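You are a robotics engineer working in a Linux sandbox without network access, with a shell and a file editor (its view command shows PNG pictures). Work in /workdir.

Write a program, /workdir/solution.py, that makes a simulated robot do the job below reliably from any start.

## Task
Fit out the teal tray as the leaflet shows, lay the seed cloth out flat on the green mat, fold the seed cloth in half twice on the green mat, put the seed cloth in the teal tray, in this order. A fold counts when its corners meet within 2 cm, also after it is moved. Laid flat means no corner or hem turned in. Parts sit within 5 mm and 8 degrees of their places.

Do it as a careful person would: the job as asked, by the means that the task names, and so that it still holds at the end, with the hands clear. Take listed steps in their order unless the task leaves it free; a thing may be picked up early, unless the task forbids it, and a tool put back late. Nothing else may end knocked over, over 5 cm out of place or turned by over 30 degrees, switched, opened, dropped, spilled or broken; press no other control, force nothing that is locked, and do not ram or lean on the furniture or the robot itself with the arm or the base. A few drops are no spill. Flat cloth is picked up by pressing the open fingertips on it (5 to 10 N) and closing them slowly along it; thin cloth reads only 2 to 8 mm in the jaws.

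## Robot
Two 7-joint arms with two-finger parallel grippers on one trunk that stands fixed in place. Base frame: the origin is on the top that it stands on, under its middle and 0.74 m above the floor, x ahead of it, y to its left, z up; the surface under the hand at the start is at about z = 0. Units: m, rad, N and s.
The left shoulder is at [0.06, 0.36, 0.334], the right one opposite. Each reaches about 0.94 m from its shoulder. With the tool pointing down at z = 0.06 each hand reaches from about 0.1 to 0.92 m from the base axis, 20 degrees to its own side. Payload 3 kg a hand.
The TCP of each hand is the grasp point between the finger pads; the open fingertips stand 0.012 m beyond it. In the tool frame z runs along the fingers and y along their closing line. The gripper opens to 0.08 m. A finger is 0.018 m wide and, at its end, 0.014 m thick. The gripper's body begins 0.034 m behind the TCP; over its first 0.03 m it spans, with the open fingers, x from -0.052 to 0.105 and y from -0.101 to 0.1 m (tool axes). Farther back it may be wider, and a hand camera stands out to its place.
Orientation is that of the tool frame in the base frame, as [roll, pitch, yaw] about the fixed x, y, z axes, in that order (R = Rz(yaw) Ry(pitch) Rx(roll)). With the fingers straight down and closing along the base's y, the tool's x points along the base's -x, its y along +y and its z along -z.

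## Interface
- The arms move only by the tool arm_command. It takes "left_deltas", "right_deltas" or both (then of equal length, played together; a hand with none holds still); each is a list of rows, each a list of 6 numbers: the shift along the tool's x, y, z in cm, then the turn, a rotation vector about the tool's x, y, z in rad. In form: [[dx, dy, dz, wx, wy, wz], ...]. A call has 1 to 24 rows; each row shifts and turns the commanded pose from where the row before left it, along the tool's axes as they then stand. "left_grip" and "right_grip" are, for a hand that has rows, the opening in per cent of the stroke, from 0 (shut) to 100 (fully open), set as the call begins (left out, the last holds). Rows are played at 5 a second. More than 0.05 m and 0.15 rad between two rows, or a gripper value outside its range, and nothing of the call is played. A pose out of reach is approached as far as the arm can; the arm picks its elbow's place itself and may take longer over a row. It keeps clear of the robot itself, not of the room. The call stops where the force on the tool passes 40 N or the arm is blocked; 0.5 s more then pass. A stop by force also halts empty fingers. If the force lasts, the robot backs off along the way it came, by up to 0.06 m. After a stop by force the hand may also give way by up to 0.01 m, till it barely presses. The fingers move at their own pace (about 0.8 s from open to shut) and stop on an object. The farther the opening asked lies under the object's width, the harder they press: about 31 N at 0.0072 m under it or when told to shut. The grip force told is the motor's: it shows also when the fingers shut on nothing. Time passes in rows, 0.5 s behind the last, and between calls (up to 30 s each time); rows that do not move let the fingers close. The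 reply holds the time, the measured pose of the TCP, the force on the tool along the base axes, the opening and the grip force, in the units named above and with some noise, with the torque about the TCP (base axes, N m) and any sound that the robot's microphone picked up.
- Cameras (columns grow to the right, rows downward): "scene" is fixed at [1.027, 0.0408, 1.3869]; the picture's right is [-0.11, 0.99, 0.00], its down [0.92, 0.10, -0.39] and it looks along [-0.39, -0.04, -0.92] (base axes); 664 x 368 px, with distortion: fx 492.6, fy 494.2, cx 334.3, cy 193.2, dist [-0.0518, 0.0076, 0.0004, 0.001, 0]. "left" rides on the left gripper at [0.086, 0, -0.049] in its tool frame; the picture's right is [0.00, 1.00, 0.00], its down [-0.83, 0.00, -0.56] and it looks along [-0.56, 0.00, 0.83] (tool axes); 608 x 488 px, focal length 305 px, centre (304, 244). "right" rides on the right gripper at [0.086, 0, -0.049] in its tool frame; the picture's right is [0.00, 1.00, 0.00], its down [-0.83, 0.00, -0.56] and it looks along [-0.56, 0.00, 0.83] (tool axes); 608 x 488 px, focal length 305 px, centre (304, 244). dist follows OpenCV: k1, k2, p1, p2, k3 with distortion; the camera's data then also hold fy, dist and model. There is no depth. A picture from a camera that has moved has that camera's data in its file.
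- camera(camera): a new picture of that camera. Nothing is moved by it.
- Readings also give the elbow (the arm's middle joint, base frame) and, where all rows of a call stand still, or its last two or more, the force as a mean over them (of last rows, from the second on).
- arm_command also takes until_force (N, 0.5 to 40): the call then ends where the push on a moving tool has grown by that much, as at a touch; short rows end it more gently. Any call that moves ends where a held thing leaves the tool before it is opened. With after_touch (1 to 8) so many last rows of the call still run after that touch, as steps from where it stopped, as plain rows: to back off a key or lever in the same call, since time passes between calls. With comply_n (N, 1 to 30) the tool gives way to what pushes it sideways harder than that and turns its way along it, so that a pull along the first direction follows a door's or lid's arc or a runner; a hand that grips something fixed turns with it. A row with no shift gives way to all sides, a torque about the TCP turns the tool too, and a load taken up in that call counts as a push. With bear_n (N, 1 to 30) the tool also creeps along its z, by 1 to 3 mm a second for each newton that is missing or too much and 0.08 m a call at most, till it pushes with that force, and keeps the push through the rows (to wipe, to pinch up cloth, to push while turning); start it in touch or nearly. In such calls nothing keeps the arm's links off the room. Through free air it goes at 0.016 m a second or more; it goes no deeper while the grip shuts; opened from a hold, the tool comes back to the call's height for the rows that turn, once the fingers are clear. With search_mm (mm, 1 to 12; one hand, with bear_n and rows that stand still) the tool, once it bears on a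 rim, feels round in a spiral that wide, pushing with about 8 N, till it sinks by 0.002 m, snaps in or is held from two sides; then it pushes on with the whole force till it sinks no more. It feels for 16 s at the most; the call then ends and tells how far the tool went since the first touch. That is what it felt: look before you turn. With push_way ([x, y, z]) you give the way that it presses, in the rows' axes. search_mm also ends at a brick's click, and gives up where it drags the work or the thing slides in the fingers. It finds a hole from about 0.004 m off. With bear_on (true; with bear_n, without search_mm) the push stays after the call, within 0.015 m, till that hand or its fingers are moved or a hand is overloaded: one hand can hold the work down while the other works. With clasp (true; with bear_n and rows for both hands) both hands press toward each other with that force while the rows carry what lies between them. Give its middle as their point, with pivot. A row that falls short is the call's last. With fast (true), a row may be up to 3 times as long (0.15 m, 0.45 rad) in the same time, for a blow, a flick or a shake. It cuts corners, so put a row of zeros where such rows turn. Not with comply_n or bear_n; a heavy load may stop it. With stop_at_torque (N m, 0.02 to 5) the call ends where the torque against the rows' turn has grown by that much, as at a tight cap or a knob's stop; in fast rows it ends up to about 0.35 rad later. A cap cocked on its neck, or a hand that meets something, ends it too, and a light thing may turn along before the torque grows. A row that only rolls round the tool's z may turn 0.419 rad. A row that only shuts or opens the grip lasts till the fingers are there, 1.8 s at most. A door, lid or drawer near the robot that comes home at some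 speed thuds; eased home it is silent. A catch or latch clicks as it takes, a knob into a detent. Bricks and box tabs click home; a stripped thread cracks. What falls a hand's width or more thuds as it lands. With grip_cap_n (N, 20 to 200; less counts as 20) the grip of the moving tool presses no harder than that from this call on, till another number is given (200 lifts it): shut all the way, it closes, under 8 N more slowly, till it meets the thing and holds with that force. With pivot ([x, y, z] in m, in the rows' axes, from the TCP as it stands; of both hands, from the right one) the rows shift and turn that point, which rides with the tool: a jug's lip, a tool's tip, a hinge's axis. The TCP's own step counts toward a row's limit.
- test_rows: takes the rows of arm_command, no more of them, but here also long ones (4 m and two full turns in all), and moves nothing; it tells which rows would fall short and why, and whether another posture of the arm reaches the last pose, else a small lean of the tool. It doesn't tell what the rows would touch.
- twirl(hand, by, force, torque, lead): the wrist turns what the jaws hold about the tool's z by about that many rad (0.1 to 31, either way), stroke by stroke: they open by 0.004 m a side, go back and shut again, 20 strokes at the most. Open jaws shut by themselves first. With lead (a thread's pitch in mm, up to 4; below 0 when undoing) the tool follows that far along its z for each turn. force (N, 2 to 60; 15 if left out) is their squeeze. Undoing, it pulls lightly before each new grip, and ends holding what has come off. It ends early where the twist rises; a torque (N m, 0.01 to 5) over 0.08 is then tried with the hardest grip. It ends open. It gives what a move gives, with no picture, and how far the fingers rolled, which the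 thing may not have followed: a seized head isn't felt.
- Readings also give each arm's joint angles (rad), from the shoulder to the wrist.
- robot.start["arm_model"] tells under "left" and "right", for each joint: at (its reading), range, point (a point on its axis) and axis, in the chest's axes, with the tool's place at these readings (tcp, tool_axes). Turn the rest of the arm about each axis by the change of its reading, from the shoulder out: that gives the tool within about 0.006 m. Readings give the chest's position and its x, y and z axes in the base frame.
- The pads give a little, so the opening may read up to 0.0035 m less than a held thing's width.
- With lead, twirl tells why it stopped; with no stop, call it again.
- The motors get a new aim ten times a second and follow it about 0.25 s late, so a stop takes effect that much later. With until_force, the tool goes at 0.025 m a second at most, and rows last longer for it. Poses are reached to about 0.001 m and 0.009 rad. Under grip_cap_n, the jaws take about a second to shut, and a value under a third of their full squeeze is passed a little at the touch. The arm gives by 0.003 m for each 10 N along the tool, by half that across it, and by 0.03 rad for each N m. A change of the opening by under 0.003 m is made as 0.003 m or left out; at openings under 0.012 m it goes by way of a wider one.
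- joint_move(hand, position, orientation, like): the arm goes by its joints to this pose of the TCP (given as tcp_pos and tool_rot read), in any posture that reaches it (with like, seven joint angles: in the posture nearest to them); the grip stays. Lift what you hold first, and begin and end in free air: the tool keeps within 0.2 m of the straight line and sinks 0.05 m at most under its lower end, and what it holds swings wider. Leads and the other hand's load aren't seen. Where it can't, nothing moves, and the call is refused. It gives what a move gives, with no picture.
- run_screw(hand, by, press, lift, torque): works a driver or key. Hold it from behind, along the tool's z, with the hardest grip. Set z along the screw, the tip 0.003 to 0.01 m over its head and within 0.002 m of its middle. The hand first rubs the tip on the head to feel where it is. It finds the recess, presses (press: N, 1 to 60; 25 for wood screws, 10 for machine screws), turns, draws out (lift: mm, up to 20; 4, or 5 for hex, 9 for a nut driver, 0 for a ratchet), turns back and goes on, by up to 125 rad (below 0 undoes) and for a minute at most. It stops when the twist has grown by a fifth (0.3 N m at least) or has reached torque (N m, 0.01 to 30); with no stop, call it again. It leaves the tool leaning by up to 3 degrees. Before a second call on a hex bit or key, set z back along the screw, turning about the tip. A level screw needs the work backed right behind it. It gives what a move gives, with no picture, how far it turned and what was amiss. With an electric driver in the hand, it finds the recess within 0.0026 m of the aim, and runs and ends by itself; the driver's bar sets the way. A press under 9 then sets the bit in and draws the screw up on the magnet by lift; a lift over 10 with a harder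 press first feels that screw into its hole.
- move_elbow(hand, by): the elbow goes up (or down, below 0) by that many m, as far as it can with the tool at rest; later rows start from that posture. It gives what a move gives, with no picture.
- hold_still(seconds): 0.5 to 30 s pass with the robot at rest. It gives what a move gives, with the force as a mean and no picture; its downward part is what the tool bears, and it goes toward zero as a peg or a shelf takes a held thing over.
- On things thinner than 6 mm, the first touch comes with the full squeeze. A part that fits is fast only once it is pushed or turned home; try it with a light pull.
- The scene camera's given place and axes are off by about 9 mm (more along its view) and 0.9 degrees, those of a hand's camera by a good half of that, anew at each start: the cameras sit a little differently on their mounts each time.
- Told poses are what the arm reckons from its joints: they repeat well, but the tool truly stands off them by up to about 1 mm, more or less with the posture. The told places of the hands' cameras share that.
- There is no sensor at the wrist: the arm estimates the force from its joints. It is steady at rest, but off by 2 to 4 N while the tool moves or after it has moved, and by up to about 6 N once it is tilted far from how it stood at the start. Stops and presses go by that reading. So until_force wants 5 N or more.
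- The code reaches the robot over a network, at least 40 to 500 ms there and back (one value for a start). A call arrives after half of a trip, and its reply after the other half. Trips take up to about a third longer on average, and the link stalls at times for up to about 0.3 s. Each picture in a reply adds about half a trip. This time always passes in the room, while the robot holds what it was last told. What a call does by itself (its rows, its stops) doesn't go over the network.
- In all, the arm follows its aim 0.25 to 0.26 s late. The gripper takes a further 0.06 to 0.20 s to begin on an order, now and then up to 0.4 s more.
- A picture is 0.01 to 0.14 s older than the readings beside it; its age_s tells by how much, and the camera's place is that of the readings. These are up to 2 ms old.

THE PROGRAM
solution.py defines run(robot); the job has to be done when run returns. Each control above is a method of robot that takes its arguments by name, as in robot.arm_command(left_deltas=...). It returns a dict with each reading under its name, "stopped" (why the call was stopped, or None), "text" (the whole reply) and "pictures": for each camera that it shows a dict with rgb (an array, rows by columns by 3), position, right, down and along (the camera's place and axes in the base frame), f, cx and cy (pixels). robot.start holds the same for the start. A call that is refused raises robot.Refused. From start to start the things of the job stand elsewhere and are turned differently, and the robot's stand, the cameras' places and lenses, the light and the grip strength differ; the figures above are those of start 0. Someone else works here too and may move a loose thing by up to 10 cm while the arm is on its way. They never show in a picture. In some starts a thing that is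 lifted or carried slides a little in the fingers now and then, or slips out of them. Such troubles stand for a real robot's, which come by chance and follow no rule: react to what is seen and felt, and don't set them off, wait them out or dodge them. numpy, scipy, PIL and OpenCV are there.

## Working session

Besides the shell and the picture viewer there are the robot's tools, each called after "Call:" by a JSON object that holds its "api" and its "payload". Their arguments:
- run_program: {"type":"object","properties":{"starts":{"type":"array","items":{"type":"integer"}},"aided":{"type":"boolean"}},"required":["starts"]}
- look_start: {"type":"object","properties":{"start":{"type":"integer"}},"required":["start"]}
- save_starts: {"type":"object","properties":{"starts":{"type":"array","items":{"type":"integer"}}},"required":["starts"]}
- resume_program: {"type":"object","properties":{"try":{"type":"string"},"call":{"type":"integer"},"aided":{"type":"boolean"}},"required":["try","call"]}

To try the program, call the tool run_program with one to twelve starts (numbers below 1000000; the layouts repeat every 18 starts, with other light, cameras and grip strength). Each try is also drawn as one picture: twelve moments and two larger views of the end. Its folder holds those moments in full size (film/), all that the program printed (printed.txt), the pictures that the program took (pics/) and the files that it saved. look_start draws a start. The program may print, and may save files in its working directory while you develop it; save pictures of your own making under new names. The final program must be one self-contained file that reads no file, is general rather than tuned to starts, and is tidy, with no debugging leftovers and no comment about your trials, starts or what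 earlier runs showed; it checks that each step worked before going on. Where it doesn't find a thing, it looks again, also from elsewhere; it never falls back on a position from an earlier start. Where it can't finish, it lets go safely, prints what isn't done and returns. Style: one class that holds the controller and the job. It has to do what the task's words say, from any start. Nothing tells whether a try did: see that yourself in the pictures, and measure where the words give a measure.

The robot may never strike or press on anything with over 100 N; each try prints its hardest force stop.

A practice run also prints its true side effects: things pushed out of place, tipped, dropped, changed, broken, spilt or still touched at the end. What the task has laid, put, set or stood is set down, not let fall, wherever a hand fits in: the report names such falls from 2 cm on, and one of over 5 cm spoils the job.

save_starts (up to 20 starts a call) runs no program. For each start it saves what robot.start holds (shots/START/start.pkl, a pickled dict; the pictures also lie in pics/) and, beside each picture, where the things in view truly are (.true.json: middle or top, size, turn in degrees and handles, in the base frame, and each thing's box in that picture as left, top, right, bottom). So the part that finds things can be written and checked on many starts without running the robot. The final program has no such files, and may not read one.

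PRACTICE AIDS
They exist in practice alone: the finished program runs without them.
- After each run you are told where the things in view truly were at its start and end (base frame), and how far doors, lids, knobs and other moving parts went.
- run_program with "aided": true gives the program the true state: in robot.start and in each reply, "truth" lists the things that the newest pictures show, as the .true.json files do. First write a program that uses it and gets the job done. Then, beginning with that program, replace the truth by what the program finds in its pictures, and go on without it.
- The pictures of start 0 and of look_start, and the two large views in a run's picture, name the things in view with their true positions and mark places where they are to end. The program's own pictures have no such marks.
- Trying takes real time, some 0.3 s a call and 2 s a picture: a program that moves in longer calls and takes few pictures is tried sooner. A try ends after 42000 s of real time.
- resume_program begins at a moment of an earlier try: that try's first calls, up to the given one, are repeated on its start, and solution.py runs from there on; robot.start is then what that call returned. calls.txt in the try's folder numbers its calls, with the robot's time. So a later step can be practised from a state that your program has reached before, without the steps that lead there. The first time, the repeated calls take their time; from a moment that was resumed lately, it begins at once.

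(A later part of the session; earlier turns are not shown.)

```bash
cd /workdir && cat src/e_class.py; cat src/h_job.py; cat dev/r_crowd.py dev/build.sh dev/brief.sh
```

```text
# ---------------------------------------------------------------- room for the hands

def hand_points(p):
    """Points on the hand's body and camera at a pose."""
    local = [np.array(list(product(*(np.linspace(a, b, n) for a, b, n in zip(low, high, counts)))))
             for (low, high), counts in zip(HAND_BOXES, ((3, 9, 3), (7, 3, 3)))]
    return p[:3] + np.vstack(local) @ tool_axes(p).T


def finger_points(p, opening):
    """Points on the ends of the two fingers at a pose."""
    spans = [sign * (opening / 2 + thick) for sign in (-1, 1) for thick in (0.0, 0.007, 0.014)]
    return p[:3] + np.array(list(product((-0.009, 0.0, 0.009), spans, (TIP,)))) @ tool_axes(p).T


def beyond_box(points, place, size):
    """Roughly how far points are beside an upright box."""
    return (np.abs((points[:, :2] - place[:2]) @ turned(place[3])[:2, :2]) - np.array(size[:2]) / 2).max(1)


def shoulder(hand):
    return np.array([0.06, 0.36 * SIDE[hand]])


def arm_of(hand, p):
    """From the shoulder to the wrist, as seen from above."""
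    return p[:2] - 0.3 * tool_axes(p)[:2, 2] - shoulder(hand)


def in_reach(hand, p, margin=0.3):
    """Whether the wrist gets to a pose, and the last joint is in range there."""
    arm = arm_of(hand, p)
    twist = SIDE[hand] * (p[3] - heading(arm))
    return REACH[0] < np.linalg.norm(arm) < REACH[1] and -3.64 + margin < twist < 2.07 - margin


def label_hand(*places):
    """The hand, and its pitch, that reaches a standing label most easily at some places."""
    return min((max(abs(np.linalg.norm(arm_of(hand, pose(p, 0.0, p[3], lean))) - 0.54) for p in places) + 0.1 * abs(lean), hand, lean)
               for hand in HANDS for lean in (-0.2, -0.1, 0.0, 0.1, 0.2))[1:]


def gap_between(left, right):
    """Roughly the least room between the two hands and forearms."""
    hands, arms = [], []
    for hand, p in zip(HANDS, (left, right)):
        hands.append(hand_points(p))
        wrist = p[:3] - 0.31 * tool_axes(p)[:, 2]
        back = shoulder(hand) - wrist[:2]
        rise = np.interp(np.linalg.norm(back), (0.35, 0.6, 0.8), (1.3, 0.6, 0.15))
        forearm = [wrist + at(unit(back) * d, rise * max(d - 0.09, 0.0)) for d in np.linspace(0, 0.33, 12)]
        housing = wrist + at(0.088 * unit(back) + 0.055 * left_of(unit(back)), 0.0)
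        arms.append(np.vstack([np.linspace(p[:3] - 0.13 * tool_axes(p)[:, 2], wrist, 7), forearm, housing]))

    def least(a, b):
        return np.linalg.norm(a[:, None] - b, axis=-1).min()

    return min(least(*hands) - 0.005, least(*arms) - 0.115,
               least(hands[0], arms[1]) - 0.06, least(hands[1], arms[0]) - 0.06)


def tilt(side, yaw, thickness, opening):
    """The roll that has the fingertip on one side so much higher than the other."""
    return np.sign(cross(way(yaw), side)) * thickness / (max(opening, 0.016) + 0.014)


def closing(opening):
    """The openings by which the jaws close slowly."""
    return [*np.linspace(opening, 0.0055, round(opening / 0.009) + 1), 0.0]


def hem_grip(hem, inward, yaw):
    """A pinch across a hem: one fingertip stays on the cloth while the other scrapes the hem up to it."""
    stages = [(pose(hem + (HEM_DEPTH - gap / 2) * inward, TIP + 0.01, yaw), gap) for gap in closing(HEM_OPENING)]
    return SimpleNamespace(pose=stages[0][0], opening=HEM_OPENING, stages=stages, astride=False)


def plain_grip(point, yaw, edge=None, pitch=0.0, opening=HEM_OPENING):
    """A pinch that gathers the cloth from both sides; it is astride where both fingertips stand beside the cloth."""
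    p = pose(point, TIP + 0.01, yaw, pitch)
    astride = edge is not None and not any(encloses(edge, tip) for tip in finger_points(p, opening + 0.006))
    return SimpleNamespace(pose=p, opening=opening, stages=[(p, gap) for gap in closing(opening)], astride=astride)


def stroke_to(hem, outward, yaw):
    """The poses of a stroke out over a hem, each with its opening.

    The inner fingertip stays where it is, and the outer one glides a layer higher.
    """
    return [(pose(hem + (opening / 2 - SWEEP_DEPTH) * outward, TIP + 0.003, yaw, 0.0, tilt(outward, yaw, 0.0026, opening)), opening)
            for opening in np.linspace(0.0, STROKE, 4)]


class Trouble(Exception):
    """A step of the job did not work."""


class SproutingTrayJob:
    """The controller and the job."""

    def __init__(self, robot):
        self.robot = robot
        self.state = robot.start
        self.aim = {hand: np.zeros(6) for hand in HANDS}
        self.aim = {hand: self.measured(hand) for hand in HANDS}
        self.gains = {hand: np.ones(3, np.float32) for hand in HANDS}
        self.mounts = {hand: np.zeros(6) for hand in HANDS}
        self.mat = self.leaflet = self.tray = self.board = self.label = self.clearance = None
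        self.laths = []
        self.views = []
        self.misses = []
        self.done = 0

    # ------------------------------------------------------------ motion

    def measured(self, hand):
        axes = Rotation.from_euler("xyz", self.state[hand + "_tool_rot"]).as_matrix()
        pitch, roll, yaw = Rotation.from_matrix(axes @ FLIP).as_euler("yxz")
        p = self.state[hand + "_tcp_pos"]
        return pose(p, p[2], self.aim[hand][3] + wrap(yaw - self.aim[hand][3]), -pitch, roll)

    def width(self, hand):
        return self.state[hand + "_gripper_width"]

    def force(self, hand):
        return np.array(self.state.get(hand + "_mean force", self.state[hand + "_force"]))

    def move(self, paths, step=0.045, opening=None, rest=0, **options):
        """Move hands together through their poses; returns why they were stopped, if they were.

        Cloth that settles in the jaws stops a call as if it had left them; the move then goes on.
        """
        if opening is not None:
            options.update({hand + "_grip": float(np.clip(100 * opening / STROKE, 0, 100)) for hand in paths})
        for _ in range(GIVE_UP):
            paths = self.play(in_steps({hand: np.vstack([self.aim[hand], path]) for hand, path in paths.items()}, step), rest, options)
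            if "left the tool" not in (self.state["stopped"] or "") or not all(map(self.holds, paths)):
                break
        return self.state["stopped"]

    def play(self, lines, rest, options):
        """Play lines of poses row by row; returns what is left of them after a stop."""
        rows = {hand: [self.row(a, b) for a, b in zip(line, line[1:])] + [[0.0] * 6] * rest for hand, line in lines.items()}
        last = len(next(iter(lines.values()))) - 1
        for first in range(0, last + rest, ROWS):
            self.state = self.robot.arm_command(**{hand + "_deltas": rows[hand][first:first + ROWS] for hand in lines}, **options)
            end, settled = min(first + ROWS, last), rest and first + ROWS > last
            for hand, line in lines.items():
                reached = self.measured(hand)
                astray = np.linalg.norm((reached - line[end])[:3]) > (0.002 if settled else 0.008)
                self.aim[hand] = reached if astray or self.state["stopped"] or "bear_n" in options else line[end]
            offs = np.max([np.linalg.norm((line - self.aim[hand])[:, :3], axis=1) for hand, line in lines.items()], 0)
            if self.state["stopped"] or offs[end] > 0.03:
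                end = min(first + offs[min(first, last):end + 1].argmin() + 1, last)
                break
        return {hand: line[end:] for hand, line in lines.items()}

    @staticmethod
    def row(start, end):
        axes = tool_axes(start)
        turn = Rotation.from_matrix(axes.T @ tool_axes(end)).as_rotvec()
        return [float(v) for v in (*(100 * (end - start)[:3] @ axes), *turn)]

    def holds(self, hand):
        return self.width(hand) > 0.0008

    def carry(self, paths, **options):
        """Move hands that hold something, and go no further if they lose it, are stopped or fall short."""
        stopped = self.move(paths, **options)
        if not all(map(self.holds, paths)):
            raise Trouble("what was held slipped from the fingers")
        short = max(np.linalg.norm((np.atleast_2d(path)[-1] - self.aim[hand])[:3]) for hand, path in paths.items())
        if (stopped or short > 0.02) and "until_force" not in options:
            raise Trouble(stopped or "a hand could not get to its place")

    def stay(self, hands, rows=1, **options):
        return self.move({hand: self.aim[hand] for hand in hands}, rest=rows - 1, **options)

    def unwind(self):
        """Bring raised arms that have wound themselves round at the shoulder or the wrist back to their plain posture."""
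        for hand, now in self.aim.items():
            joints = self.state[hand + "_joint angles"]
            wound = (abs(joints[2]) > 0.55 and now[2] > 0.16) or (abs(joints[4]) > 1.6 and now[2] > 0.15)
            for p in (now, pose((0.5, 0.4 * SIDE[hand]), 0.33, now[3])) if wound else ():
                out = SIDE[hand] * heading(arm_of(hand, p))
                with suppress(self.robot.Refused):
                    self.state = self.robot.joint_move(
                        hand=hand, position=p[:3].tolist(), like=[-out, 0.0, 0.0, 2.2, 0.0, 1.0, SIDE[hand] * p[3] - out],
                        orientation=Rotation.from_matrix(tool_axes(p)).as_euler("xyz").tolist())
                    self.aim[hand] = p
                if abs(self.state[hand + "_joint angles"][4]) < 1.6:
                    break

    def look(self, hand):
        return self.corrected(make_view(self.robot.camera(camera=hand)["pictures"][hand], hand, self.width(hand)))

    def corrected(self, view):
        view.rgb = np.where(view.rgb.min(-1, keepdims=True) > 250, view.rgb, view.rgb * self.gains[view.hand])
        return remounted(view, self.mounts[view.hand])

    def boxes(self, skip=None):
        """The rigid things on the table, as places and sizes of boxes that stand on it."""
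        boxes = [(lath, (*LATH[:2], lath_ends(lath)[:, 2].max() + LATH[2] / 2)) for lath in self.laths if lath is not skip]
        if self.board is not None:
            boxes += [(self.board, BOARD)] + [(beside(self.board, (x, 0.0), 0.0), (0.008, BOARD[1], 0.016)) for x in RIBS]
            boxes.append((beside(self.board, HOLDER, 0.0), (0.01, 0.022, 0.028)))
        if self.tray is not None:
            boxes += [(self.tray, (*TRAY[:2], TRAY_FLOOR)), (beside(self.tray, POCKET, 0.0), (0.014, 0.026, 0.034))]
            for sign in (-1, 1):
                boxes += [(beside(self.tray, (0.113 * sign, 0.0), 0.0), (0.004, *TRAY[1:])),
                          (beside(self.tray, (0.0, 0.113 * sign), 0.0), (TRAY[0], 0.004, TRAY[2]))]
        if self.label is not None and self.label is not skip:
            boxes.append((self.label, (0.01, PLATE[1], self.label[2] + PLATE[2] / 2)))
        return boxes

    def room_at(self, p, opening=None, skip=None):
        """The least room between a hand and the rigid things; its fingers count if an opening is given."""
        points = hand_points(p) if opening is None else np.vstack([hand_points(p), finger_points(p, opening)])
        rooms = [points[:, 1].min() - (self.mat[1] - 0.65)]
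        if self.leaflet is not None:
            ahead = points[:, :2] @ self.leaflet.normal - self.leaflet.depth + 0.48 * points[:, 2]
            aside = np.abs(points[:, 1] - self.mat[1]) - 0.28
            rooms.append(np.max([0.9 * ahead, aside, points[:, 2] - 0.27], 0).min())
        rooms += [np.maximum(beyond_box(points, place, size), points[:, 2] - size[2]).min() for place, size in self.boxes(skip)]
        return min(rooms)

    # ------------------------------------------------------------ finding the way about

    def survey(self):
        """Find the mat, and calibrate both cameras on its edges."""
        for x, aside, z in ((0.44, 0.24, 0.40), (0.5, 0.18, 0.45), (0.42, 0.32, 0.45)):
            self.move({hand: camera_pose((x, aside * SIDE[hand]), z, 0.0, -0.3) for hand in HANDS}, opening=STROKE)
            views = [self.look(hand) for hand in HANDS]
            mat = locate_mat(views)
            if mat is not None:
                break
        else:
            raise Trouble("the green mat was not found")
        for ahead, aside, z, yaw in ((0.0, 0.26, 0.27, 1.57), (0.15, 0.2, 0.32, 2.6)):
            self.move({hand: camera_pose(mat[:2] + [ahead, aside * SIDE[hand]], z, -yaw * SIDE[hand], -0.1)
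                       for hand in HANDS})
            views += [self.look(hand) for hand in HANDS]
        self.gains, self.mounts, self.mat = calibrate(views, mat)


    # ------------------------------------------------------------ the job

    def handle_cloth(self):
        """Lay the cloth flat, fold it and put it in the tray; what comes out badly is begun afresh."""
        for attempt in range(1, FRESH_STARTS + 1):
            self.done, self.misses = 1, []
            edge = self.lay_flat()
            allowed = 0.007 + 0.0005 * attempt
            try:
                self.done = 2
                if bluntness(self.fold(edge)) > allowed:
                    raise Trouble("the cloth's corners do not meet")
                self.done = 3
                edge = self.stow()
                if bluntness(edge) > allowed or area_of(edge) < 0.23 * CLOTH ** 2:
                    raise Trouble("the cloth did not stay folded in the tray")
                self.done = 4
                return
            except Trouble as trouble:
                NOTE('TROUBLE', trouble)
                if attempt == FRESH_STARTS:
                    raise
                self.unfold()

    def withdraw(self):
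        """Set down whatever a hand still holds, and take both hands clear."""
        holding = [hand for hand in HANDS if self.holds(hand) and self.state[hand + "_grasp_force"] > 2]
        if holding and self.mat is not None:
            hand, other = holding[0], OTHER[holding[0]]
            self.stay([other], 1, opening=STROKE)
            self.move({other: [self.apart(other), self.rest_pose(other)]})
            self.set_down(hand)
        self.rise(HANDS)
        self.stay(HANDS, 2, opening=STROKE)

    def work(self):
        try:
            self.survey()
            self.fit_laths()
            self.fit_label()
            self.rise(HANDS)
            NOTE('PARTS DONE')
            self.handle_cloth()
        except (Trouble, self.robot.Refused) as trouble:
            print(f"Stopped, because {trouble}. Not done: {'; '.join(STEPS[self.done:])}.")
        self.withdraw()


def run(robot):
    SproutingTrayJob(robot).work()

def run(robot):
    job = SproutingTrayJob(robot); job.survey(); job.look_round()
    job.label = beside(job.board, HOLDER, BOARD[2] + PLATE_HEIGHT)
    k = int(robot.start['pictures']['scene']['f'] * 10) % 4
    NOTE('stage variant', k)
    try:
        for l in [l for l in job.laths if abs(l[5]) > 1.2 and l[2] < 0.017]:
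            hand, grip = [(h, g) for h in (HANDS if k % 2 else HANDS[::-1]) for g in job.lath_grips(h, l, (0.0, 0.03))[:1]][0]
            job.lay_lath(hand, job.take_lath(hand, l, grip)); NOTE('slid over by', hand)
    except Trouble as e:
        NOTE('TROUBLE', e)
    on = sorted([l for l in job.laths if l[2] > 0.017 and abs(wrap(l[3] - job.board[3], np.pi)) < 0.03], key=lambda l: l[1])[:2]
    a, b = on; yaw = wrap(a[3], np.pi); v = left_of(way(yaw)); gap = (b - a)[:2] @ v - 0.024
    p = pose(a[:2] - 0.03 * v, 0.019 + TIP, yaw)
    job.move({'right': job.aim['right']}, opening=STROKE); job.travel('right', raised(p, 0.1)); job.stay(['right'], 2, opening=0.0)
    job.lower('right', p, 0.03); job.move({'right': shifted(p, (gap + 0.004 + (0.002 if k < 2 else -0.005)) * v)}, step=0.004, rest=1)
    job.move({'right': [shifted(job.aim['right'], -0.004 * v), raised(job.aim['right'], 0.08)]}, step=0.02)
    seat = job.seat_lath
    try:
        job.fit_laths()
    except Trouble as e:
        print(e)
#!/bin/bash
# build.sh runner [show.pkl]
cd /workdir; cat src/*.py dev/dbg.py > solution.py
if [ -n "$2" ]; then python3 - "$2" >> solution.py <<'P'
import sys,pickle,base64
d=pickle.load(open(sys.argv[1],'rb')); d.pop('edge',None)
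print('_STATE = %r'%base64.b64encode(pickle.dumps(d)))
P
fi
cat dev/$1.py >> solution.py; python3 -m py_compile solution.py; date
#!/bin/bash
for d in "$@"; do echo "== $d"; grep -E "round|lath \[.*None|TROUBLE|slid|short |FORCE|stage|bite" /workdir/runs/$d/log.txt | sed -E 's/ +/ /g; s/board.*//; s/stage.*/stage/; s/open.*//; s/\. / /g; s/\.\]/]/g; s/None//; s/what was held //; s/ from the fingers//' | cut -c1-90 | tr '\n' '|' | sed 's/| \?\([0-9.]* round\)/\n\1/g'; echo; done
```

```bash
cd /workdir && ls runs | tail -12; cat dev/dbg.py; sed -n 1,60p src/g_cloth.py
```

```text
140_start116
140_start117
140_start118
140_start119
141_start112
142_start116
143_start112
144_start112
145_start17
145_start22
145_start35
145_start4

import pickle, time
_T0 = time.time()
_N = [0]
def LOG(tag, job, hands=HANDS):
    s = job.state
    print('%6.1f %-9s' % (s['time'], tag), *['%s %s F%s w%.1f g%.0f |' % (h[0], np.round(np.array(s[h + '_tcp_pos']) * 1000).astype(int), np.round(job.force(h)).astype(int), job.width(h) * 1000, s[h + '_grasp_force']) for h in hands], (s['stopped'] or '')[:110], 'rt%d' % (time.time() - _T0), file=open('log.txt', 'a'))
FRESH_STARTS = 2
def NOTE(*a, **k):
    print(*a, file=open('log.txt', 'a'), **k)
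_move = SproutingTrayJob.move
def move(self, paths, **k):
    goal = {h: np.atleast_2d(p)[-1].copy() for h, p in paths.items()}
    r = _move(self, paths, **k)
    for h in paths:
        if self.state[h + '_elbow'][0] < -0.035: NOTE('ELBOW', h, self.state[h + '_elbow'], np.round(goal[h], 2))
    if r and 'limit' in r: NOTE('FORCE', k, self.state['text'][:900].replace('\n', ' | '))
    for h in paths:
        off = np.linalg.norm((self.measured(h) - goal[h])[:3])
        if (r or off > 0.008) and 'until_force' not in k and 'bear_n' not in k:
            NOTE('%6.1f SHORT' % self.state['time'], h, np.round(goal[h], 3), 'off %.0f' % (off * 1000), np.round(self.state[h + '_joint angles'], 2), self.state[h + '_elbow'], (r or '')[:150], '||', ' '.join(l for l in self.state['text'].split('\n') if not l.startswith(('left_','right_','time','chest')))[:400])
    return r
SproutingTrayJob.move = move
_unw = SproutingTrayJob.unwind
def unwind(self):
    e = {h: np.array(self.state[h + '_joint angles']) for h in HANDS}
    _unw(self)
    for h in HANDS:
        if abs(e[h][2]) > 0.55: NOTE('   unwind', h, np.round(e[h], 2), np.round(self.state[h + '_joint angles'], 2), np.round(1000 * (self.measured(h) - self.aim[h])))
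SproutingTrayJob.unwind = unwind
_look = SproutingTrayJob.look
def look(self, hand):
    cam = self.robot.camera
    class R:
        def camera(_, camera):
            r = cam(camera=camera); self._truth = r.get('truth'); return r
    robot, self.robot = self.robot, R()
    try: v = _look(self, hand)
    finally: self.robot = robot
    self._views = getattr(self, '_views', [])[-3:] + [v]
    return v
SproutingTrayJob.look = look
def TRUE(job, name='seed cloth'):
    return [t for t in (getattr(job, '_truth', None) or []) if t['name'] == name]
def SHOW(job, edge, poses={}, text='', dy=0):
    _N[0] += 1
    lo = job.mat[:2] - [0.23, 0.25 - dy]
    grid = table_grid(lo, job.mat[:2] + [0.23, 0.25 + dy], 0.001)
    a, b = [sample(v.rgb, project(v, at(grid, 0.002))) for v in job._views[-2:]]
    im = np.clip(np.where(grid[..., 1:] > job.mat[1], a, b), 0, 255).astype(np.uint8)
    px = lambda p: (int(round((p[1] - lo[1]) * 1000)), int(round((p[0] - lo[0]) * 1000)))
    if edge is not None:
        for p in edge[::2]: cv2.circle(im, px(p), 0, (0, 0, 255), -1)
        for t in cloth_tips(edge):
            cv2.putText(im, '%d %.1f' % (t.angle, t.corner), px(t.point), 0, 0.4, (0, 0, 160), 1)
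        text += ' area %.2f' % (area_of(edge) / CLOTH ** 2)
        sh = shape_of(edge); NOTE('   shape', np.round(sh.lengths * 1000), np.round(sh.angles), np.round([1000 * d for d, _ in sh.dents]))
    for h, p in poses.items():
        d = tool_axes(p)[:2, 1] * 0.022
        cv2.line(im, px(p[:2] - d), px(p[:2] + d), (255, 0, 0) if h == 'left' else (255, 0, 255), 2)
        cv2.line(im, px(p[:2]), px(p[:2] + tool_axes(p)[:2, 0] * 0.05), (255, 0, 0) if h == 'left' else (255, 0, 255), 1)
    tr = TRUE(job)
    for t in tr:
        for k, c in enumerate(t['own_corners']): cv2.circle(im, px(c), 4, (255, 120, 0), 2)
        text += ' open %.2f' % t['lies_open']
        c = np.array(t['own_corners'])
        NOTE('   corners', np.round(c * 1000).astype(int).tolist(), 'sides', np.round(np.linalg.norm(c - np.roll(c, 1, 0), axis=1) * 1000), t['lies_open'], t['top_z'])
    cv2.putText(im, '%d %s' % (_N[0], text), (3, 452), 0, 0.7, (255, 255, 0), 2)
    cv2.imwrite('show_%02d.png' % _N[0], im[..., ::-1])
    pickle.dump(dict(edge=edge, truth=tr, mat=job.mat, leaflet=job.leaflet, gains=job.gains, mounts=job.mounts, tray=job.tray, board=job.board, laths=job.laths, label=job.label, poses=poses, aim=job.aim), open('show_%02d.pkl' % _N[0], 'wb'))
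    NOTE('show', _N[0], text)
def RESUME(robot):
    import base64
    d = pickle.loads(base64.b64decode(_STATE))
    job = SproutingTrayJob.__new__(SproutingTrayJob)
    st = robot.hold_still(seconds=0.5)
    job.__init__(SimpleNamespace(start=st)); job.robot = robot
    for k in ('mat', 'leaflet', 'gains', 'mounts', 'tray', 'aim', 'board', 'laths', 'label'):
        if k in d: setattr(job, k, d[k])
    job.aim = {h: job.measured(h) for h in HANDS}
    job._truth = d['truth']
    if job.tray is not None and len(job.tray) == 3: job.tray = pose(job.tray, 0.0155, job.tray[2])
    return job
_S = [0]
def SNAP(job, tag, cams=HANDS):
    _S[0] += 1
    ims = []
    for c in cams:
        r = job.robot.camera(camera=c)
        if r.get('truth'): job._truth = r['truth']
        im = np.array(r['pictures'][c]['rgb'])
        im = im[130:450, 104:504] if c != 'scene' else cv2.resize(im, (577, 320))
        ims.append(im)
    im = np.ascontiguousarray(np.hstack(ims)[..., ::-1])
    cv2.putText(im, '%d %s' % (_S[0], tag), (3, 310), 0, 0.6, (0, 0, 255), 2)
    cv2.imwrite('snap_%02d.png' % _S[0], im)
    for t in TRUE(job): NOTE('   snap', _S[0], tag, np.round(np.array(t['own_corners']) * 1000).astype(int).tolist(), t['lies_open'], t['top_z'])
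def CORNERS(job):
    return np.array(TRUE(job)[0]['own_corners'])[:, :2]
def TRUE_TRAY(job):
    for st in (job._truth or []), (job.robot.start.get('truth') or []):
        for t in st:
            if t['name'] == 'teal tray' and 'centre' in t:
                yaw = np.radians(t['yaw'] - 90); job.tray = pose(np.array(t['centre'][:2]) + 0.007 * way(yaw), 0.0155, yaw); return
def TRAYERR(job):
    tt = [t for t in TRUE(job, 'teal tray') if 'top' in t]
    NOTE('   tray', np.round(job.tray[:2] * 1000, 1), '%.1f' % np.degrees(job.tray[3]), *[(t['top'], t['yaw']) for t in tt])
def PARTS(job):
    NOTE('%6.1f round' % job.state['time'], 'board', None if job.board is None else np.round(job.board[:4], 3), 'rt%d' % (time.time() - _T0))
    if job.tray is not None: TRAYERR(job)
    for l in job.laths: NOTE('     lath', np.round(l[:3] * 1000), np.round(np.degrees(l[3:])), None if job.tray is None else slot_of(l, job.tray), *[(t['centre'], t['yaw'], t['tilt']) for t in TRUE(job, 'bamboo lath') if np.linalg.norm(l[:2] - t['centre'][:2]) < 0.015])
def CN(job, tag, ahead=0.0, look=True):
    if look: job.look('left')
    for t in TRUE(job):
        c = np.array(t['own_corners']); d = np.linalg.norm(c[:, None] - c, axis=-1)[np.triu_indices(4, 1)]
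        NOTE('   CN', tag, str(np.round(c * 1000).astype(int).tolist()).replace(' ', ''), 'pairs %.0f %.0f all %.0f' % (*np.sort(d)[:2] * 1000, d.max() * 1000), t['top_z'])
_C = [0]
def CORNERVIEW(job, hand, edge, z):
    _C[0] += 1
    c = four_corners(edge); corner = c[np.argmax(c @ way(-np.pi / 4))]
    t = hem_of(c, 0.0).facing; P = corner + 0.028 * way(t + 0.75 * np.pi)
    job.move({OTHER[hand]: job.rest_pose(OTHER[hand])})
    views = []
    for p in (pose(P, z + 0.07, t + (np.pi if hand == 'right' else -np.pi)), camera_pose(P, z + 0.14, t + (np.pi if hand == 'right' else -np.pi), -0.59), pose(P, z + 0.07, min(t, 0.1 if hand == 'left' else 1) + np.pi / 2)):
        job.move({hand: [pose(job.aim[hand], 0.2, *job.aim[hand][3:]), pose(p, 0.2, *p[3:]), p]}, rest=1)
        views.append(job.look(hand))
    job.move({hand: pose(job.aim[hand], 0.2, 0.0)})
    for v in views: v.rgb = v.rgb.astype(np.float16)
    pickle.dump(dict(views=[vars(v) for v in views], edge=edge, z=z, truth=TRUE(job), corner=corner, t=t), open('corner_%02d.pkl' % _C[0], 'wb'))
    cv2.imwrite('corner_%02d.png' % _C[0], np.clip(np.hstack([v.rgb[100:420, 124:484] for v in views]), 0, 255).astype(np.uint8)[..., ::-1])
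def FULL(job, tag, c):
    _S[0] += 1
    r = job.robot.camera(camera=c); job._truth = r.get('truth') or job._truth
    im = np.ascontiguousarray(np.array(r['pictures'][c]['rgb'])[::-1, ::-1, ::-1])
    cv2.putText(im, '%d %s' % (_S[0], tag), (3, 470), 0, 0.8, (0, 0, 255), 2)
    cv2.imwrite('snap_%02d.png' % _S[0], im); CN(job, tag, 0, False)

def HEMV(job, tag, c='right'):
    _S[0] += 1
    r = job.robot.camera(camera=c); job._truth = r.get('truth') or job._truth
    im = cv2.resize(np.ascontiguousarray(np.array(r['pictures'][c]['rgb'])[::-1, ::-1, ::-1][30:335, 114:494]), (608, 488))
    cv2.putText(im, '%d %s w%.1f' % (_S[0], tag, 1000 * job.width(c)), (3, 470), 0, 1.0, (0, 0, 255), 2)
    cv2.imwrite('snap_%02d.png' % _S[0], im); CN(job, tag, 0, False)

    # ------------------------------------------------------------ handling the cloth

    def watch_pose(self, hand):
        return camera_pose(self.mat[:2] + [0.0, 0.2 * SIDE[hand]], 0.41, -SIDE[hand] * np.pi / 2, -0.05)

    def rest_pose(self, hand):
        return pose(self.mat[:2] + [-0.05, 0.38 * SIDE[hand]], 0.3, -SIDE[hand] * np.pi / 2)

    def apart(self, hand, p=None):
        """A pose above a low one, and to the hand's own side of it: the way on which two hands pass each other."""
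        p = self.aim[hand] if p is None else p
        return pose(p[:2] + [0.0, 0.1 * SIDE[hand]], 0.22, *p[3:]) if p[2] < 0.2 else p

    def see_cloth(self):
        self.move({hand: [self.apart(hand), self.watch_pose(hand)] for hand in HANDS}, opening=STROKE)
        self.views = [self.look(hand) for hand in HANDS]
        self.unwind()
        self.leaflet = locate_leaflet(self.views, self.mat) or self.leaflet
        edge = cloth_outline(self.views, self.mat, self.leaflet)
        if edge is None:
            raise Trouble("the cloth was not found")
        return edge

    def can_press(self, hand, p, opening):
        on_table = np.abs(p[1] - self.mat[1]) < 0.2 and p[0] < self.mat[0] + 0.2
        return (on_table and in_reach(hand, p) and np.linalg.norm(p[:2] - shoulder(hand)) > STIFF_RANGE
                and self.room_at(p, opening) > 0.003)

    def can_pinch(self, grips):
        """Whether both hands can make their pinches at once."""
        gap = min(gap_between(*(grips[hand].stages[k][0] for hand in HANDS)) for k in (0, -1))
        return gap > 0.015 and all(self.can_press(hand, grip.pose, grip.opening) for hand, grip in grips.items())

    def grips_at(self, hand, edge, tip):
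        """The ways in which a hand can pinch a tip of the cloth, each with a cost."""
        grips = []
        for sign in (1, -1):
            near, hem, far = edge[(tip.index + sign * np.array([4, 10, 22])) % len(edge)]
            inward = sign * left_of(unit(far - near))
            width = chord(edge, hem, inward)
            for yaw in heading(far - near) + np.pi * np.arange(-2, 3):
                grips.append((0.0, hem_grip(hem, inward, yaw) if width > 0.03 else
                              plain_grip(hem + inward * width / 2, yaw, edge)))
        for yaw in heading(tip.inward) + np.pi * np.arange(-2, 3):
            grips.append((0.5 * (tip.angle > 75), plain_grip(tip.point + 0.022 * tip.inward, yaw, edge)))
        return [(cost + sum(0.6 for p in self.misses if np.linalg.norm((p - grip.pose)[:4] * [1, 1, 0, 0.03]) < 0.012), grip)
                for cost, grip in grips if self.can_press(hand, grip.pose, grip.opening)]

    def press(self, poses, force):
        """Bring the fingertips down from just above their poses until they press on the cloth."""
        self.move(poses, step=0.013)
        self.stay(poses, 6, bear_n=force)
        LOG('pressed', self)

    def gather(self, grips):
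        """Press the open fingertips on the cloth, close them slowly along it and lift a little."""
        pressing = {hand: grip for hand, grip in grips.items() if not grip.astride}
        for hand in grips.keys() - pressing.keys():
            self.lower(hand, raised(grips[hand].pose, -0.0088), 0.008)
```

```bash
cd /workdir && for d in runs/*145*; do echo == $d; grep -E "slide|slid |hover" $d/log.txt | cut -c1-200 | head -24; done
```

```text
== runs/145_start17
   hover right [-11.   -0.9  -6.6] [0.92 0.48 0.78]
slid over by right
   hover left [0.3 1.1 0.2] [0.65 0.65 0.44]
   hover left [-0.3  1.2 -4.1] [0.77 0.49 0.29]
   hover left [ 0.6  1.5 -1. ] [0.56 0.56 0.45]
   slide [ 534. -239.   24.] [-2. 25.] 10 6
   hover right [ 5.5 -0.9 -2.1] [0.43 0.42 0.71]
 275.2 slid      r [ 535 -210   36] F[ 0 -2  2] w0.0 g20 |  rt260
   slide [ 534. -239.   26.] [-2. 25.] 9 6
   hover right [ 5.3 -1.1 -2.4] [0.69 0.4  0.69]
 310.4 slid      r [ 536 -211   38] F[ 0 -4  1] w0.0 g20 |  rt291
   slide [ 534. -239.   25.] [-2. 25.] 9 6
   hover right [ 6.2 -1.3 -1.5] [0.44 0.4  0.7 ]
 347.1 slid      r [ 538 -212   36] F[-1 -2  1] w0.0 g20 |  rt326
   slide [ 536. -264.   23.] [  2. -25.] 10 4
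   hover right [-5.9  0.9  6. ] [0.37 0.38 0.75]
 384.5 slid      r [ 534 -292   38] F[-1 -1  3] w0.0 g20 |  rt361
   hover right [-10.9  -1.8  -0.3] [0.47 0.55 0.5 ]
   slide [ 537. -265.   25.] [  2. -25.] 9 4
   hover right [-4.2 -5.9 -4. ] [0.5  0.5  0.42]
 463.3 slid      r [ 536 -300   37] F[0 0 0] w0.0 g18 |  rt434
   hover right [-1.9  0.3  4.3] [0.46 0.48 0.42]
   hover right [-16.8  -1.2  -0.4] [0.48 0.55 0.33]
   slide [ 537. -266.   29.] [  2. -25.] 8 4
== runs/145_start22
   hover left [-6.4  0.1  2.9] [0.74 0.56 0.61]
slid over by left
   hover left [1.2 0.7 1.9] [0.62 0.62 0.48]
   hover left [  0.1  -5.2 -13.9] [0.51 0.64 0.21]
   hover left [ 2.9  2.8 -5. ] [0.78 0.78 0.5 ]
   hover left [ 0.  -4.1  3.7] [0.67 0.67 0.46]
   slide [ 561. -254.   21.] [ -0. -25.] 10 3
   hover right [ 1.5  0.4 -2.8] [0.61 0.86 0.42]
 303.4 slid      r [ 563 -282   40] F[-2  4  6] w0.0 g24 |  rt295
   hover left [ -0.   -0.3 -10.1] [0.7  0.64 0.27]
   hover left [ 0.4 -2.2 -4.5] [0.77 0.52 0.24]
   hover right [ -0.   -0.3 -11.1] [0.57 0.55 0.48]
   hover left [ 1.2 -0.4  2.7] [0.7  0.7  0.48]
== runs/145_start35
   hover right [-1.3  1.1 -1.8] [0.47 0.48 0.58]
   hover right [-2.4  0.8 -2.8] [0.45 0.45 0.67]
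   hover left [4.6 3.2 1.8] [0.79 0.79 0.48]
   hover right [-9.8 -0.  -1.5] [0.82 0.58 0.48]
   hover left [9.7 1.6 3.8] [0.75 0.75 0.42]
   slide [ 538. -269.   25.] [  2. -25.] 9 4
   hover right [-3.1 -4.9  4.5] [0.51 0.51 0.44]
 288.9 slid      r [ 537 -303   40] F[-2  0  1] w0.0 g24 |  rt276
   slide [ 537. -270.   26.] [  2. -25.] 9 4
   hover right [ 3.4 -4.1  5.5] [0.51 0.37 0.37]
 325.5 slid      r [ 543 -303   39] F[0 2 1] w0.0 g22 |  rt311
   slide [ 537. -270.   25.] [  2. -25.] 10 4
   hover right [-6.3 -1.3  8.7] [0.35 0.35 0.44]
 361.5 slid      r [ 534 -298   40] F[-2  5  8] w0.0 g24 |  rt345
   hover right [-3.1 -1.4  7.6] [0.47 0.58 0.45]
   hover left [ 0.7 -0.6  8. ] [0.65 0.67 0.44]
   hover right [-2.3 -1.1  6.4] [0.48 0.6  0.45]
   hover right [-1.1 -1.1 10.3] [0.59 0.58 0.45]
   hover left [-0.2  0.5  6.1] [0.86 0.86 0.49]
== runs/145_start4
   hover left [-6.3 -0.   4.7] [0.7  0.5  0.55]
slid over by left
   hover left [ 0.5 -1.3 -2.5] [0.77 0.77 0.48]
   hover left [ 0.3 -0.9 -2.7] [0.77 0.77 0.48]
   hover left [ 0.4 -3.2 -6.6] [0.39 0.49 0.29]
   hover left [ 0.6 -0.2 -3.7] [0.81 0.81 0.48]
   slide [ 560. -258.   24.] [  0. -25.] 9 4
   hover right [ 2.5 -1.5 16.8] [0.4  0.48 0.43]
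 352.4 slid      r [ 561 -289   39] F[1 1 2] w0.0 g25 |  rt315
   slide [ 560. -258.   24.] [  0. -25.] 9 4
   hover right [ 2.4 -1.5 19.4] [0.39 0.45 0.43]
 397.5 slid      r [ 563 -289   34] F[2 0 2] w0.0 g28 |  rt356
   slide [ 560. -259.   24.] [  0. -25.] 9 4
   hover right [ -2.4  -1.5 -19.6] [0.43 0.42 0.43]
 440.8 slid      r [ 556 -290   42] F[2 2 2] w0.0 g29 |  rt393
   hover right [ -0.7  -0.7 -11.3] [0.56 0.66 0.52]
   hover right [ 0.4 -1.9  8.4] [0.51 0.54 0.46]
   slide [ 561. -231.   16.] [-0. 25.] 10 6
   hover right [-1.4  3.   0.6] [0.71 0.4  0.79]
 578.2 slid      r [ 560 -198   40] F[0 0 6] w0.0 g27 |  rt514
   hover left [-0.5  0.4 12.5] [0.75 0.73 0.48]
   hover right [0.3 0.2 0.3] [0.58 0.58 0.52]
   hover left [ 0.3 -0.3 -4.4] [0.8  0.8  0.48]
```

```bash
cd /workdir && ls runs/145_start17 runs/145_start17/film | head -40; grep -E "round|lath \[" runs/145_start17/log.txt | cut -c1-170 | sed -n 1,45p
```

```text
runs/145_start17:
calls.txt
film
film.png
log.txt
pics
printed.txt
solution.py

runs/145_start17/film:
00_0s.png
01_30s.png
02_73s.png
03_101s.png
04_134s.png
05_177s.png
06_240s.png
07_312s.png
08_390s.png
09_484s.png
10_648s.png
11_793s.png
  22.0 round board [ 0.507 -0.273  0.004  0.094] rt33
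     lath [ 534. -242.   22.] [ 5.  0. -4.] None ([0.535, -0.243, 0.022], 95.0, 0)
     lath [ 539. -295.   22.] [5. 0. 5.] None ([0.539, -0.297, 0.022], 95.0, 0)
     lath [ 530. -158.   11.] [  5.  -0. -15.] None ([0.529, -0.156, 0.006], -85.0, 0)
     lath [ 461. -391.   15.] [ 5. -2. 86.] None ([0.461, -0.39, 0.012], -86.0, 90)
  92.7 round board [ 0.507 -0.273  0.004  0.093] rt95
     lath [ 534. -239.   25.] [  5.  -0. -43.] None ([0.534, -0.242, 0.022], 95.0, 0)
     lath [ 530. -158.   11.] [  5.  -0. -15.] None ([0.529, -0.156, 0.006], -85.0, 0)
     lath [565. 176.   7.] [0. 0. 0.] None ([0.565, 0.177, 0.006], 90.0, 180)
     lath [ 536. -268.   21.] [ 5. -0. -4.] None ([0.537, -0.266, 0.022], 95.0, 0)
 135.9 round board [ 0.507 -0.273  0.004  0.094] rt135
     lath [ 537. -267.   19.] [ 5.  0. 54.] None ([0.537, -0.266, 0.022], 95.0, 0)
     lath [488. 227.   7.] [0. 0. 0.] None ([0.489, 0.228, 0.006], 90.0, 180)
     lath [ 530. -158.   11.] [  5.   0. -13.] None ([0.529, -0.156, 0.006], -85.0, 0)
     lath [ 534. -240.   23.] [5. 1. 4.] None ([0.534, -0.242, 0.022], 95.0, 0)
 196.7 round board [ 0.507 -0.273  0.004  0.094] rt192
     lath [ 534. -239.   24.] [  5.  -0. -43.] None ([0.534, -0.242, 0.022], 95.0, 0)
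     lath [534. 447.  12.] [ -3.   0. -17.] 0.078 ([0.533, 0.447, 0.01], -93.0, 0)
     lath [488. 227.   7.] [0. 0. 0.] None ([0.489, 0.228, 0.006], 90.0, 180)
     lath [ 536. -268.   22.] [  5.   0. -12.] None ([0.537, -0.266, 0.022], 95.0, 0)
 250.5 round board [ 0.507 -0.273  0.004  0.094] rt244
     lath [ 534. -239.   24.] [  5.  -0. -43.] None ([0.534, -0.242, 0.022], 95.0, 0)
     lath [534. 447.  12.] [ -3.   1. -15.] 0.078 ([0.533, 0.448, 0.01], -93.0, 0)
     lath [529. 397.  10.] [-4. -0. -4.] 0.026 ([0.53, 0.397, 0.01], 86.0, 180)
     lath [ 536. -267.   21.] [ 5.  0. -4.] None ([0.537, -0.266, 0.022], 95.0, 0)
 286.8 round board [ 0.507 -0.273  0.004  0.094] rt275
     lath [ 534. -239.   26.] [  5.   1. -42.] None ([0.534, -0.242, 0.022], 95.0, 0)
     lath [534. 447.  11.] [ -3.   1. -14.] 0.078 ([0.533, 0.448, 0.01], -93.0, 0)
     lath [530. 397.  10.] [-4.  0. -4.] 0.026 ([0.53, 0.397, 0.01], 86.0, 180)
     lath [ 536. -267.   21.] [ 5. -0. -3.] None ([0.537, -0.266, 0.022], 95.0, 0)
 322.0 round board [ 0.507 -0.273  0.004  0.094] rt308
     lath [ 534. -239.   25.] [  5.  -0. -43.] None ([0.534, -0.242, 0.022], 95.0, 0)
     lath [534. 447.  11.] [ -3.   0. -15.] 0.078 ([0.533, 0.448, 0.01], -93.0, 0)
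     lath [530. 397.  10.] [-4.  0. -3.] 0.026 ([0.53, 0.397, 0.01], 86.0, 180)
     lath [ 536. -267.   21.] [ 5. -0. -4.] None ([0.537, -0.266, 0.022], 95.0, 0)
 360.1 round board [ 0.507 -0.273  0.004  0.093] rt344
     lath [ 536. -264.   23.] [ 5.  1. -4.] None ([0.537, -0.266, 0.022], 95.0, 0)
     lath [534. 446.  14.] [ -3.   0. -23.] 0.078 ([0.533, 0.448, 0.01], -93.0, 0)
     lath [530. 397.  10.] [-4. -0. -2.] 0.026 ([0.53, 0.397, 0.01], 86.0, 180)
     lath [ 544. -235.   21.] [ 5.  0. -3.] None ([0.534, -0.238, 0.022], 95.0, 0)
 396.3 round board [ 0.507 -0.273  0.004  0.094] rt379
     lath [ 537. -265.   29.] [  5.   0. -30.] None ([0.537, -0.269, 0.022], 95.0, 0)
     lath [533. 447.  11.] [ -3.   0. -15.] 0.078 ([0.533, 0.448, 0.01], -93.0, 0)
     lath [529. 397.  10.] [-4. -0. -3.] 0.026 ([0.53, 0.397, 0.01], 86.0, 180)
     lath [ 534. -236.   22.] [5. 0. 1.] None ([0.534, -0.238, 0.022], 95.0, 0)
```

```bash
cd /workdir && cat dev/t_rounds.py; cat src/b_vision.py | sed -n 1,100p; nproc
```

```text
"""replay look_round on the saved pictures of a run"""
import sys; sys.path.insert(0,'/workdir/dev')
from tools import *
g=source(); g.update(NOTE=lambda *a,**k:None,PARTS=lambda *a:None,LOG=lambda *a:None,TRAYERR=lambda *a:None)
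globals().update({k:v for k,v in g.items() if not k.startswith('__')})
def job_of(run):
    fs=pics(run)
    mk=lambda f:make_view(load(f),'left' if 'left' in f.split('/')[-1] else 'right',0.08)
    job=SproutingTrayJob.__new__(SproutingTrayJob)
    job.gains={h:np.ones(3,np.float32) for h in HANDS}; job.mounts={h:np.zeros(6) for h in HANDS}
    job.mat=job.leaflet=job.tray=job.board=job.label=job.clearance=None; job.laths=[]; job.misses=[]
    job.queue=[]
    job.move=job.unwind=job.rise=lambda *a,**k:None
    job.look=lambda hand:job.corrected(mk(job.queue.pop(0)))
    job.queue=fs[:6]; job.survey()
    return job,fs[6:]
def rounds(fs):
    k=0
    while k<len(fs):
        names=[f.split('_')[-1][0] for f in fs[k:k+6]]
        z=[load(f)['position'][0] for f in fs[k:k+6]] if names==list('lrlrlr') else None
        if z and abs(z[0]-0.41)<0.01 and abs(z[4]-0.66)<0.02: yield fs[k:k+6]; k+=6
        else: yield fs[k:k+1]; k+=1
if __name__=='__main__':
  for run in sys.argv[1:]:
    job,fs=job_of(run); print(run,job.mat.round(3))
    for r in rounds(fs):
        if len(r)==1: print('    single',r[0].split('/')[-1],load(r[0])['position'].round(3)); continue
        job.queue=list(r); job.look_round()
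        print('round',r[0].split('/')[-1])
        for l in job.laths: print('     lath',np.round(l[:3]*1000),np.round(np.degrees(l[3:])),None if job.tray is None else slot_of(l,job.tray))
# ---------------------------------------------------------------- pictures

def make_view(picture, hand, opening):
    """A pinhole view: the picture, and its camera's place and axes as the robot tells them."""
    rgb = np.asarray(picture["rgb"], np.float32)
    f, cx, cy = picture["f"], picture["cx"], picture["cy"]
    if picture.get("dist") is not None:
        lens = np.array([[f, 0, cx], [0, picture.get("fy", f), cy], [0, 0, 1.0]])
        ideal = np.array([[f, 0, cx], [0, f, cy], [0, 0, 1.0]])
        rgb = cv2.undistort(rgb, lens, np.asarray(picture["dist"], float), None, ideal)
    axes = Rotation.from_matrix(np.column_stack([picture[k] for k in ("right", "down", "along")]))
    return SimpleNamespace(hand=hand, opening=opening, rgb=rgb, place=np.asarray(picture["position"], float),
                           axes=axes.as_matrix(), f=f, centre=np.array([cx, cy], float))


def remounted(view, offset):
    """The view with its camera shifted and turned in its own axes."""
    return SimpleNamespace(**{**vars(view), "place": view.place + view.axes @ offset[:3],
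                              "axes": view.axes @ Rotation.from_rotvec(offset[3:]).as_matrix()})


def seen_from_hand(view, p):
    """The view in the upright axes of a hand at a pose."""
    axes = tool_axes(p) @ FLIP
    return SimpleNamespace(**{**vars(view), "place": (view.place - p[:3]) @ axes, "axes": axes.T @ view.axes})


def project(view, points):
    local = (np.asarray(points, float) - view.place) @ view.axes
    return view.centre + view.f * local[..., :2] / np.maximum(local[..., 2:], 1e-4)


def sample(image, pixels, fill=0.0):
    pixels = np.clip(pixels, -1e4, 1e4).astype(np.float32)
    return cv2.remap(image, pixels[..., 0], pixels[..., 1], cv2.INTER_LINEAR,
                     borderMode=cv2.BORDER_CONSTANT, borderValue=(fill,) * 4)


def chroma(rgb, blur=1.0):
    """log(G/R) and log(G/B): colour without brightness."""
    logs = np.log(cv2.GaussianBlur(rgb, (0, 0), blur) + 4.0)
    return logs[..., 1] - logs[..., 0], logs[..., 1] - logs[..., 2]


def mat_mask(rgb):
    red, blue = chroma(rgb, 1.5)
    return (red > 0.1) & (red + blue > 0.25) & (red - blue < 0.46)


def finger_mask(view):
    """The part of a hand's picture where its own fingers can be."""
    v, u = np.indices(view.rgb.shape[:2])
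    below = (v - view.centre[1]) / view.f
    rise = ramp(below, 0.3, 0.8)
    aside = np.abs(u - view.centre[0]) / view.f * (0.095 - 0.045 * rise) - view.opening / 2
    return (below > 0.22) & (aside > -0.017) & (aside < 0.022 + 0.008 * rise)


def table_grid(low, high, pitch):
    """The places of the cells of a map of the table."""
    axes = [np.arange(a, b, pitch) for a, b in zip(low, high)]
    return np.stack(np.meshgrid(*axes, indexing="ij"), -1)


def contour_of(mask, grid):
    """The outline of a map's largest patch, in metres, or None."""
    found = cv2.findContours(mask.astype(np.uint8), cv2.RETR_EXTERNAL, cv2.CHAIN_APPROX_NONE)[0]
    if not found:
        return None
    cells = max(found, key=cv2.contourArea)[:, 0]
    return grid[cells[:, 1], cells[:, 0]]


def area_of(polygon):
    return 0.5 * float(cross(polygon, np.roll(polygon, -1, 0)).sum())


def find_edges(view, image, points, tangents, outward, reach, least):
    """Look across a model's edges for the steepest outward fall of an image (NaN is unseen).

    Returns the pixels found, the edges' normals in the picture, which points found one and which are in view.
    """
    pixels = project(view, points)
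    along = unit(project(view, points + 1e-3 * tangents) - pixels)
    normals = along[:, ::-1] * [1, -1]
    normals *= np.sign(((project(view, points + 1e-3 * outward) - pixels) * normals).sum(1))[:, None]
    steps = np.arange(-reach - 2, reach + 2.01, 0.5)
    line = pixels[:, None] + steps[:, None] * normals[:, None]
    profile = np.mean([sample(image, line + k * along[:, None], np.nan) for k in (-2, -1, 0, 1, 2)], 0)
    seen = np.isfinite(profile).all(1)
    profile = cv2.GaussianBlur(np.nan_to_num(profile), (7, 1), 1.2, borderType=cv2.BORDER_REPLICATE)
    fall = profile[:, :-6] - profile[:, 6:]
    best = fall[:, 1:-1].argmax(1) + 1
    before, peak, after = (fall[np.arange(len(best)), best + k] for k in (-1, 0, 1))
    shift = np.clip(0.5 * (before - after) / np.minimum(before - 2 * peak + after, -1e-9), -1, 1)
    found = seen & (peak > least) & (peak >= np.maximum(before, after))
    return pixels + (steps[best + 3] + 0.5 * shift)[:, None] * normals, normals, found, seen


def fit_edges(model, params, guess, slack, images, reach, least):
2
```

```bash
cd /workdir && sed -n 100,125p src/b_vision.py; ls runs/145_start17/pics | head -8; cat dev/tools.py | head -50; for d in runs/*; do n=$(grep -cE "lath \[.*\(\[" $d/log.txt 2>/dev/null); p=$(ls $d/pics 2>/dev/null | wc -l); [ "${n:-0}" -gt 0 ] && echo -n "$(basename $d):$n:$p "; done; df -h /workdir | tail -1
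```

```text
def fit_edges(model, params, guess, slack, images, reach, least):
    """One round of fitting a model's edges to pictures, looking so many pixels to either side.

    model(params) lists (view, points, tangents, outward) for each image; slack is how far each
    parameter may well be from the guess. Returns the parameters and the share of edge that fits.
    """
    hits = [find_edges(view, image, *edges, reach, least) for (view, *edges), image in zip(model(params), images)]

    def misses(trial):
        return np.concatenate([((project(view, points) - pixels) * normals).sum(1)[found]
                               for (view, points, *_), (pixels, normals, found, _) in zip(model(trial), hits)])

    params = least_squares(lambda trial: np.append(misses(trial), (trial - guess) / slack), params,
                           x_scale=slack, loss="cauchy", f_scale=max(0.5, reach / 4), max_nfev=25).x
    return params, np.sum(np.abs(misses(params)) < 1.2) / max(20, sum(seen.sum() for *_, seen in hits))


def hide_fingers(view, image):
    return np.where(finger_mask(view), np.nan, image).astype(np.float32)


# ---------------------------------------------------------------- the mat and the cameras' mounts

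def locate_mat(views):
    """The mat's middle, turn and size, roughly, or None."""
    grid = table_grid((0.15, -0.6), (0.9, 0.6), 0.003)
000_left.json
000_left.png
000_right.json
000_right.png
000_scene.json
000_scene.png
002_left.json
002_left.png
import json, cv2, numpy as np, glob, pickle
def load(path):
    path = path.replace('.png', '')
    d = json.load(open(path + '.json'))
    d = {k: np.array(v) if isinstance(v, list) else v for k, v in d.items()}
    d['rgb'] = cv2.imread(path + '.png')[..., ::-1].copy()
    return d
def truth(i):
    out = []; seen = set()
    for c in ['scene', 'right', 'left']:
        for t in json.load(open(f'/workdir/shots/{i%18}/pics/000_{c}.true.json'))['things']:
            t.pop('box', None); k = json.dumps(t)
            if k not in seen: seen.add(k); out.append(t)
    return out
def mat_y(i):
    return {0:.005,1:.005,2:.055,3:.005,4:.055,5:-.095,6:.005,7:-.095,8:.005,9:.005,10:.055,11:.055,12:-.095,13:.005,14:.005,15:.005,16:.005,17:.055}[i%18]
def tile(ims, cols):
    H=max(i.shape[0] for i in ims);W=max(i.shape[1] for i in ims)
    rows=(len(ims)+cols-1)//cols
    M=np.zeros((rows*H,cols*W,3),np.uint8)
    for k,i in enumerate(ims):
        if i.ndim==2: i=np.dstack([i]*3)
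        M[k//cols*H:k//cols*H+i.shape[0],k%cols*W:k%cols*W+i.shape[1]]=i
    return M
def save(name, rgb): cv2.imwrite(name, np.ascontiguousarray(rgb[..., ::-1]) if rgb.ndim==3 else rgb)
def pics(run, cam=''):
    return sorted((f for f in glob.glob(f'/workdir/runs/{run}/pics/*{cam}.png') if '/000_' not in f), key=lambda f: int(f.split('/')[-1].split('_')[0]))
def source():
    g = {}
    exec(''.join(open(f).read() for f in sorted(glob.glob('/workdir/src/*.py'))), g)
    return g
def views(n, run='029'):
    d = pickle.load(open(f'/workdir/runs/{run}_start{n}/views.pkl', 'rb'))
    for v in d['views']: v.rgb = v.rgb.astype(np.float32)
    return d
class Run:
    """Calibrated views of a run's pictures."""
    def __init__(s, run, g):
        s.g, s.run = g, run
        V = [g['make_view'](load(f), 'left' if 'left' in f else 'right', 0.08) for f in pics(run)[:6]]
        s.gains, s.mounts, s.mat, _ = g['calibrate'](V, g['locate_mat'](V[:2]))
    def view(s, name, opening=0.08):
        f = name if '/' in name else f'/workdir/runs/{s.run}/pics/{name}.png'
        g = s.g; hand = 'left' if 'left' in f else 'right'
        v = g['make_view'](load(f), hand, opening)
        M = np.array([[0, 1, 0], [-0.829, 0, -0.559], [-0.559, 0, 0.829]]).T
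        A = v.axes @ M.T; tcp = v.place - A @ g['CAMERA_MOUNT']
        pitch, roll, yaw = g['Rotation'].from_matrix(A @ g['FLIP']).as_euler('yxz')
        v.rgb = np.where(v.rgb.min(-1, keepdims=True) > 250, v.rgb, v.rgb * s.gains[hand])
        v = g['remounted'](v, s.mounts[hand]); v.tcp = g['pose'](tcp, tcp[2], yaw, -pitch, roll)
142_start116:12:58 143_start112:127:1094 144_start112:48:220 145_start17:76:294 145_start22:36:170 145_start35:44:200 145_start4:52:226 /dev/vda        252G   11G   71G  13% /
```

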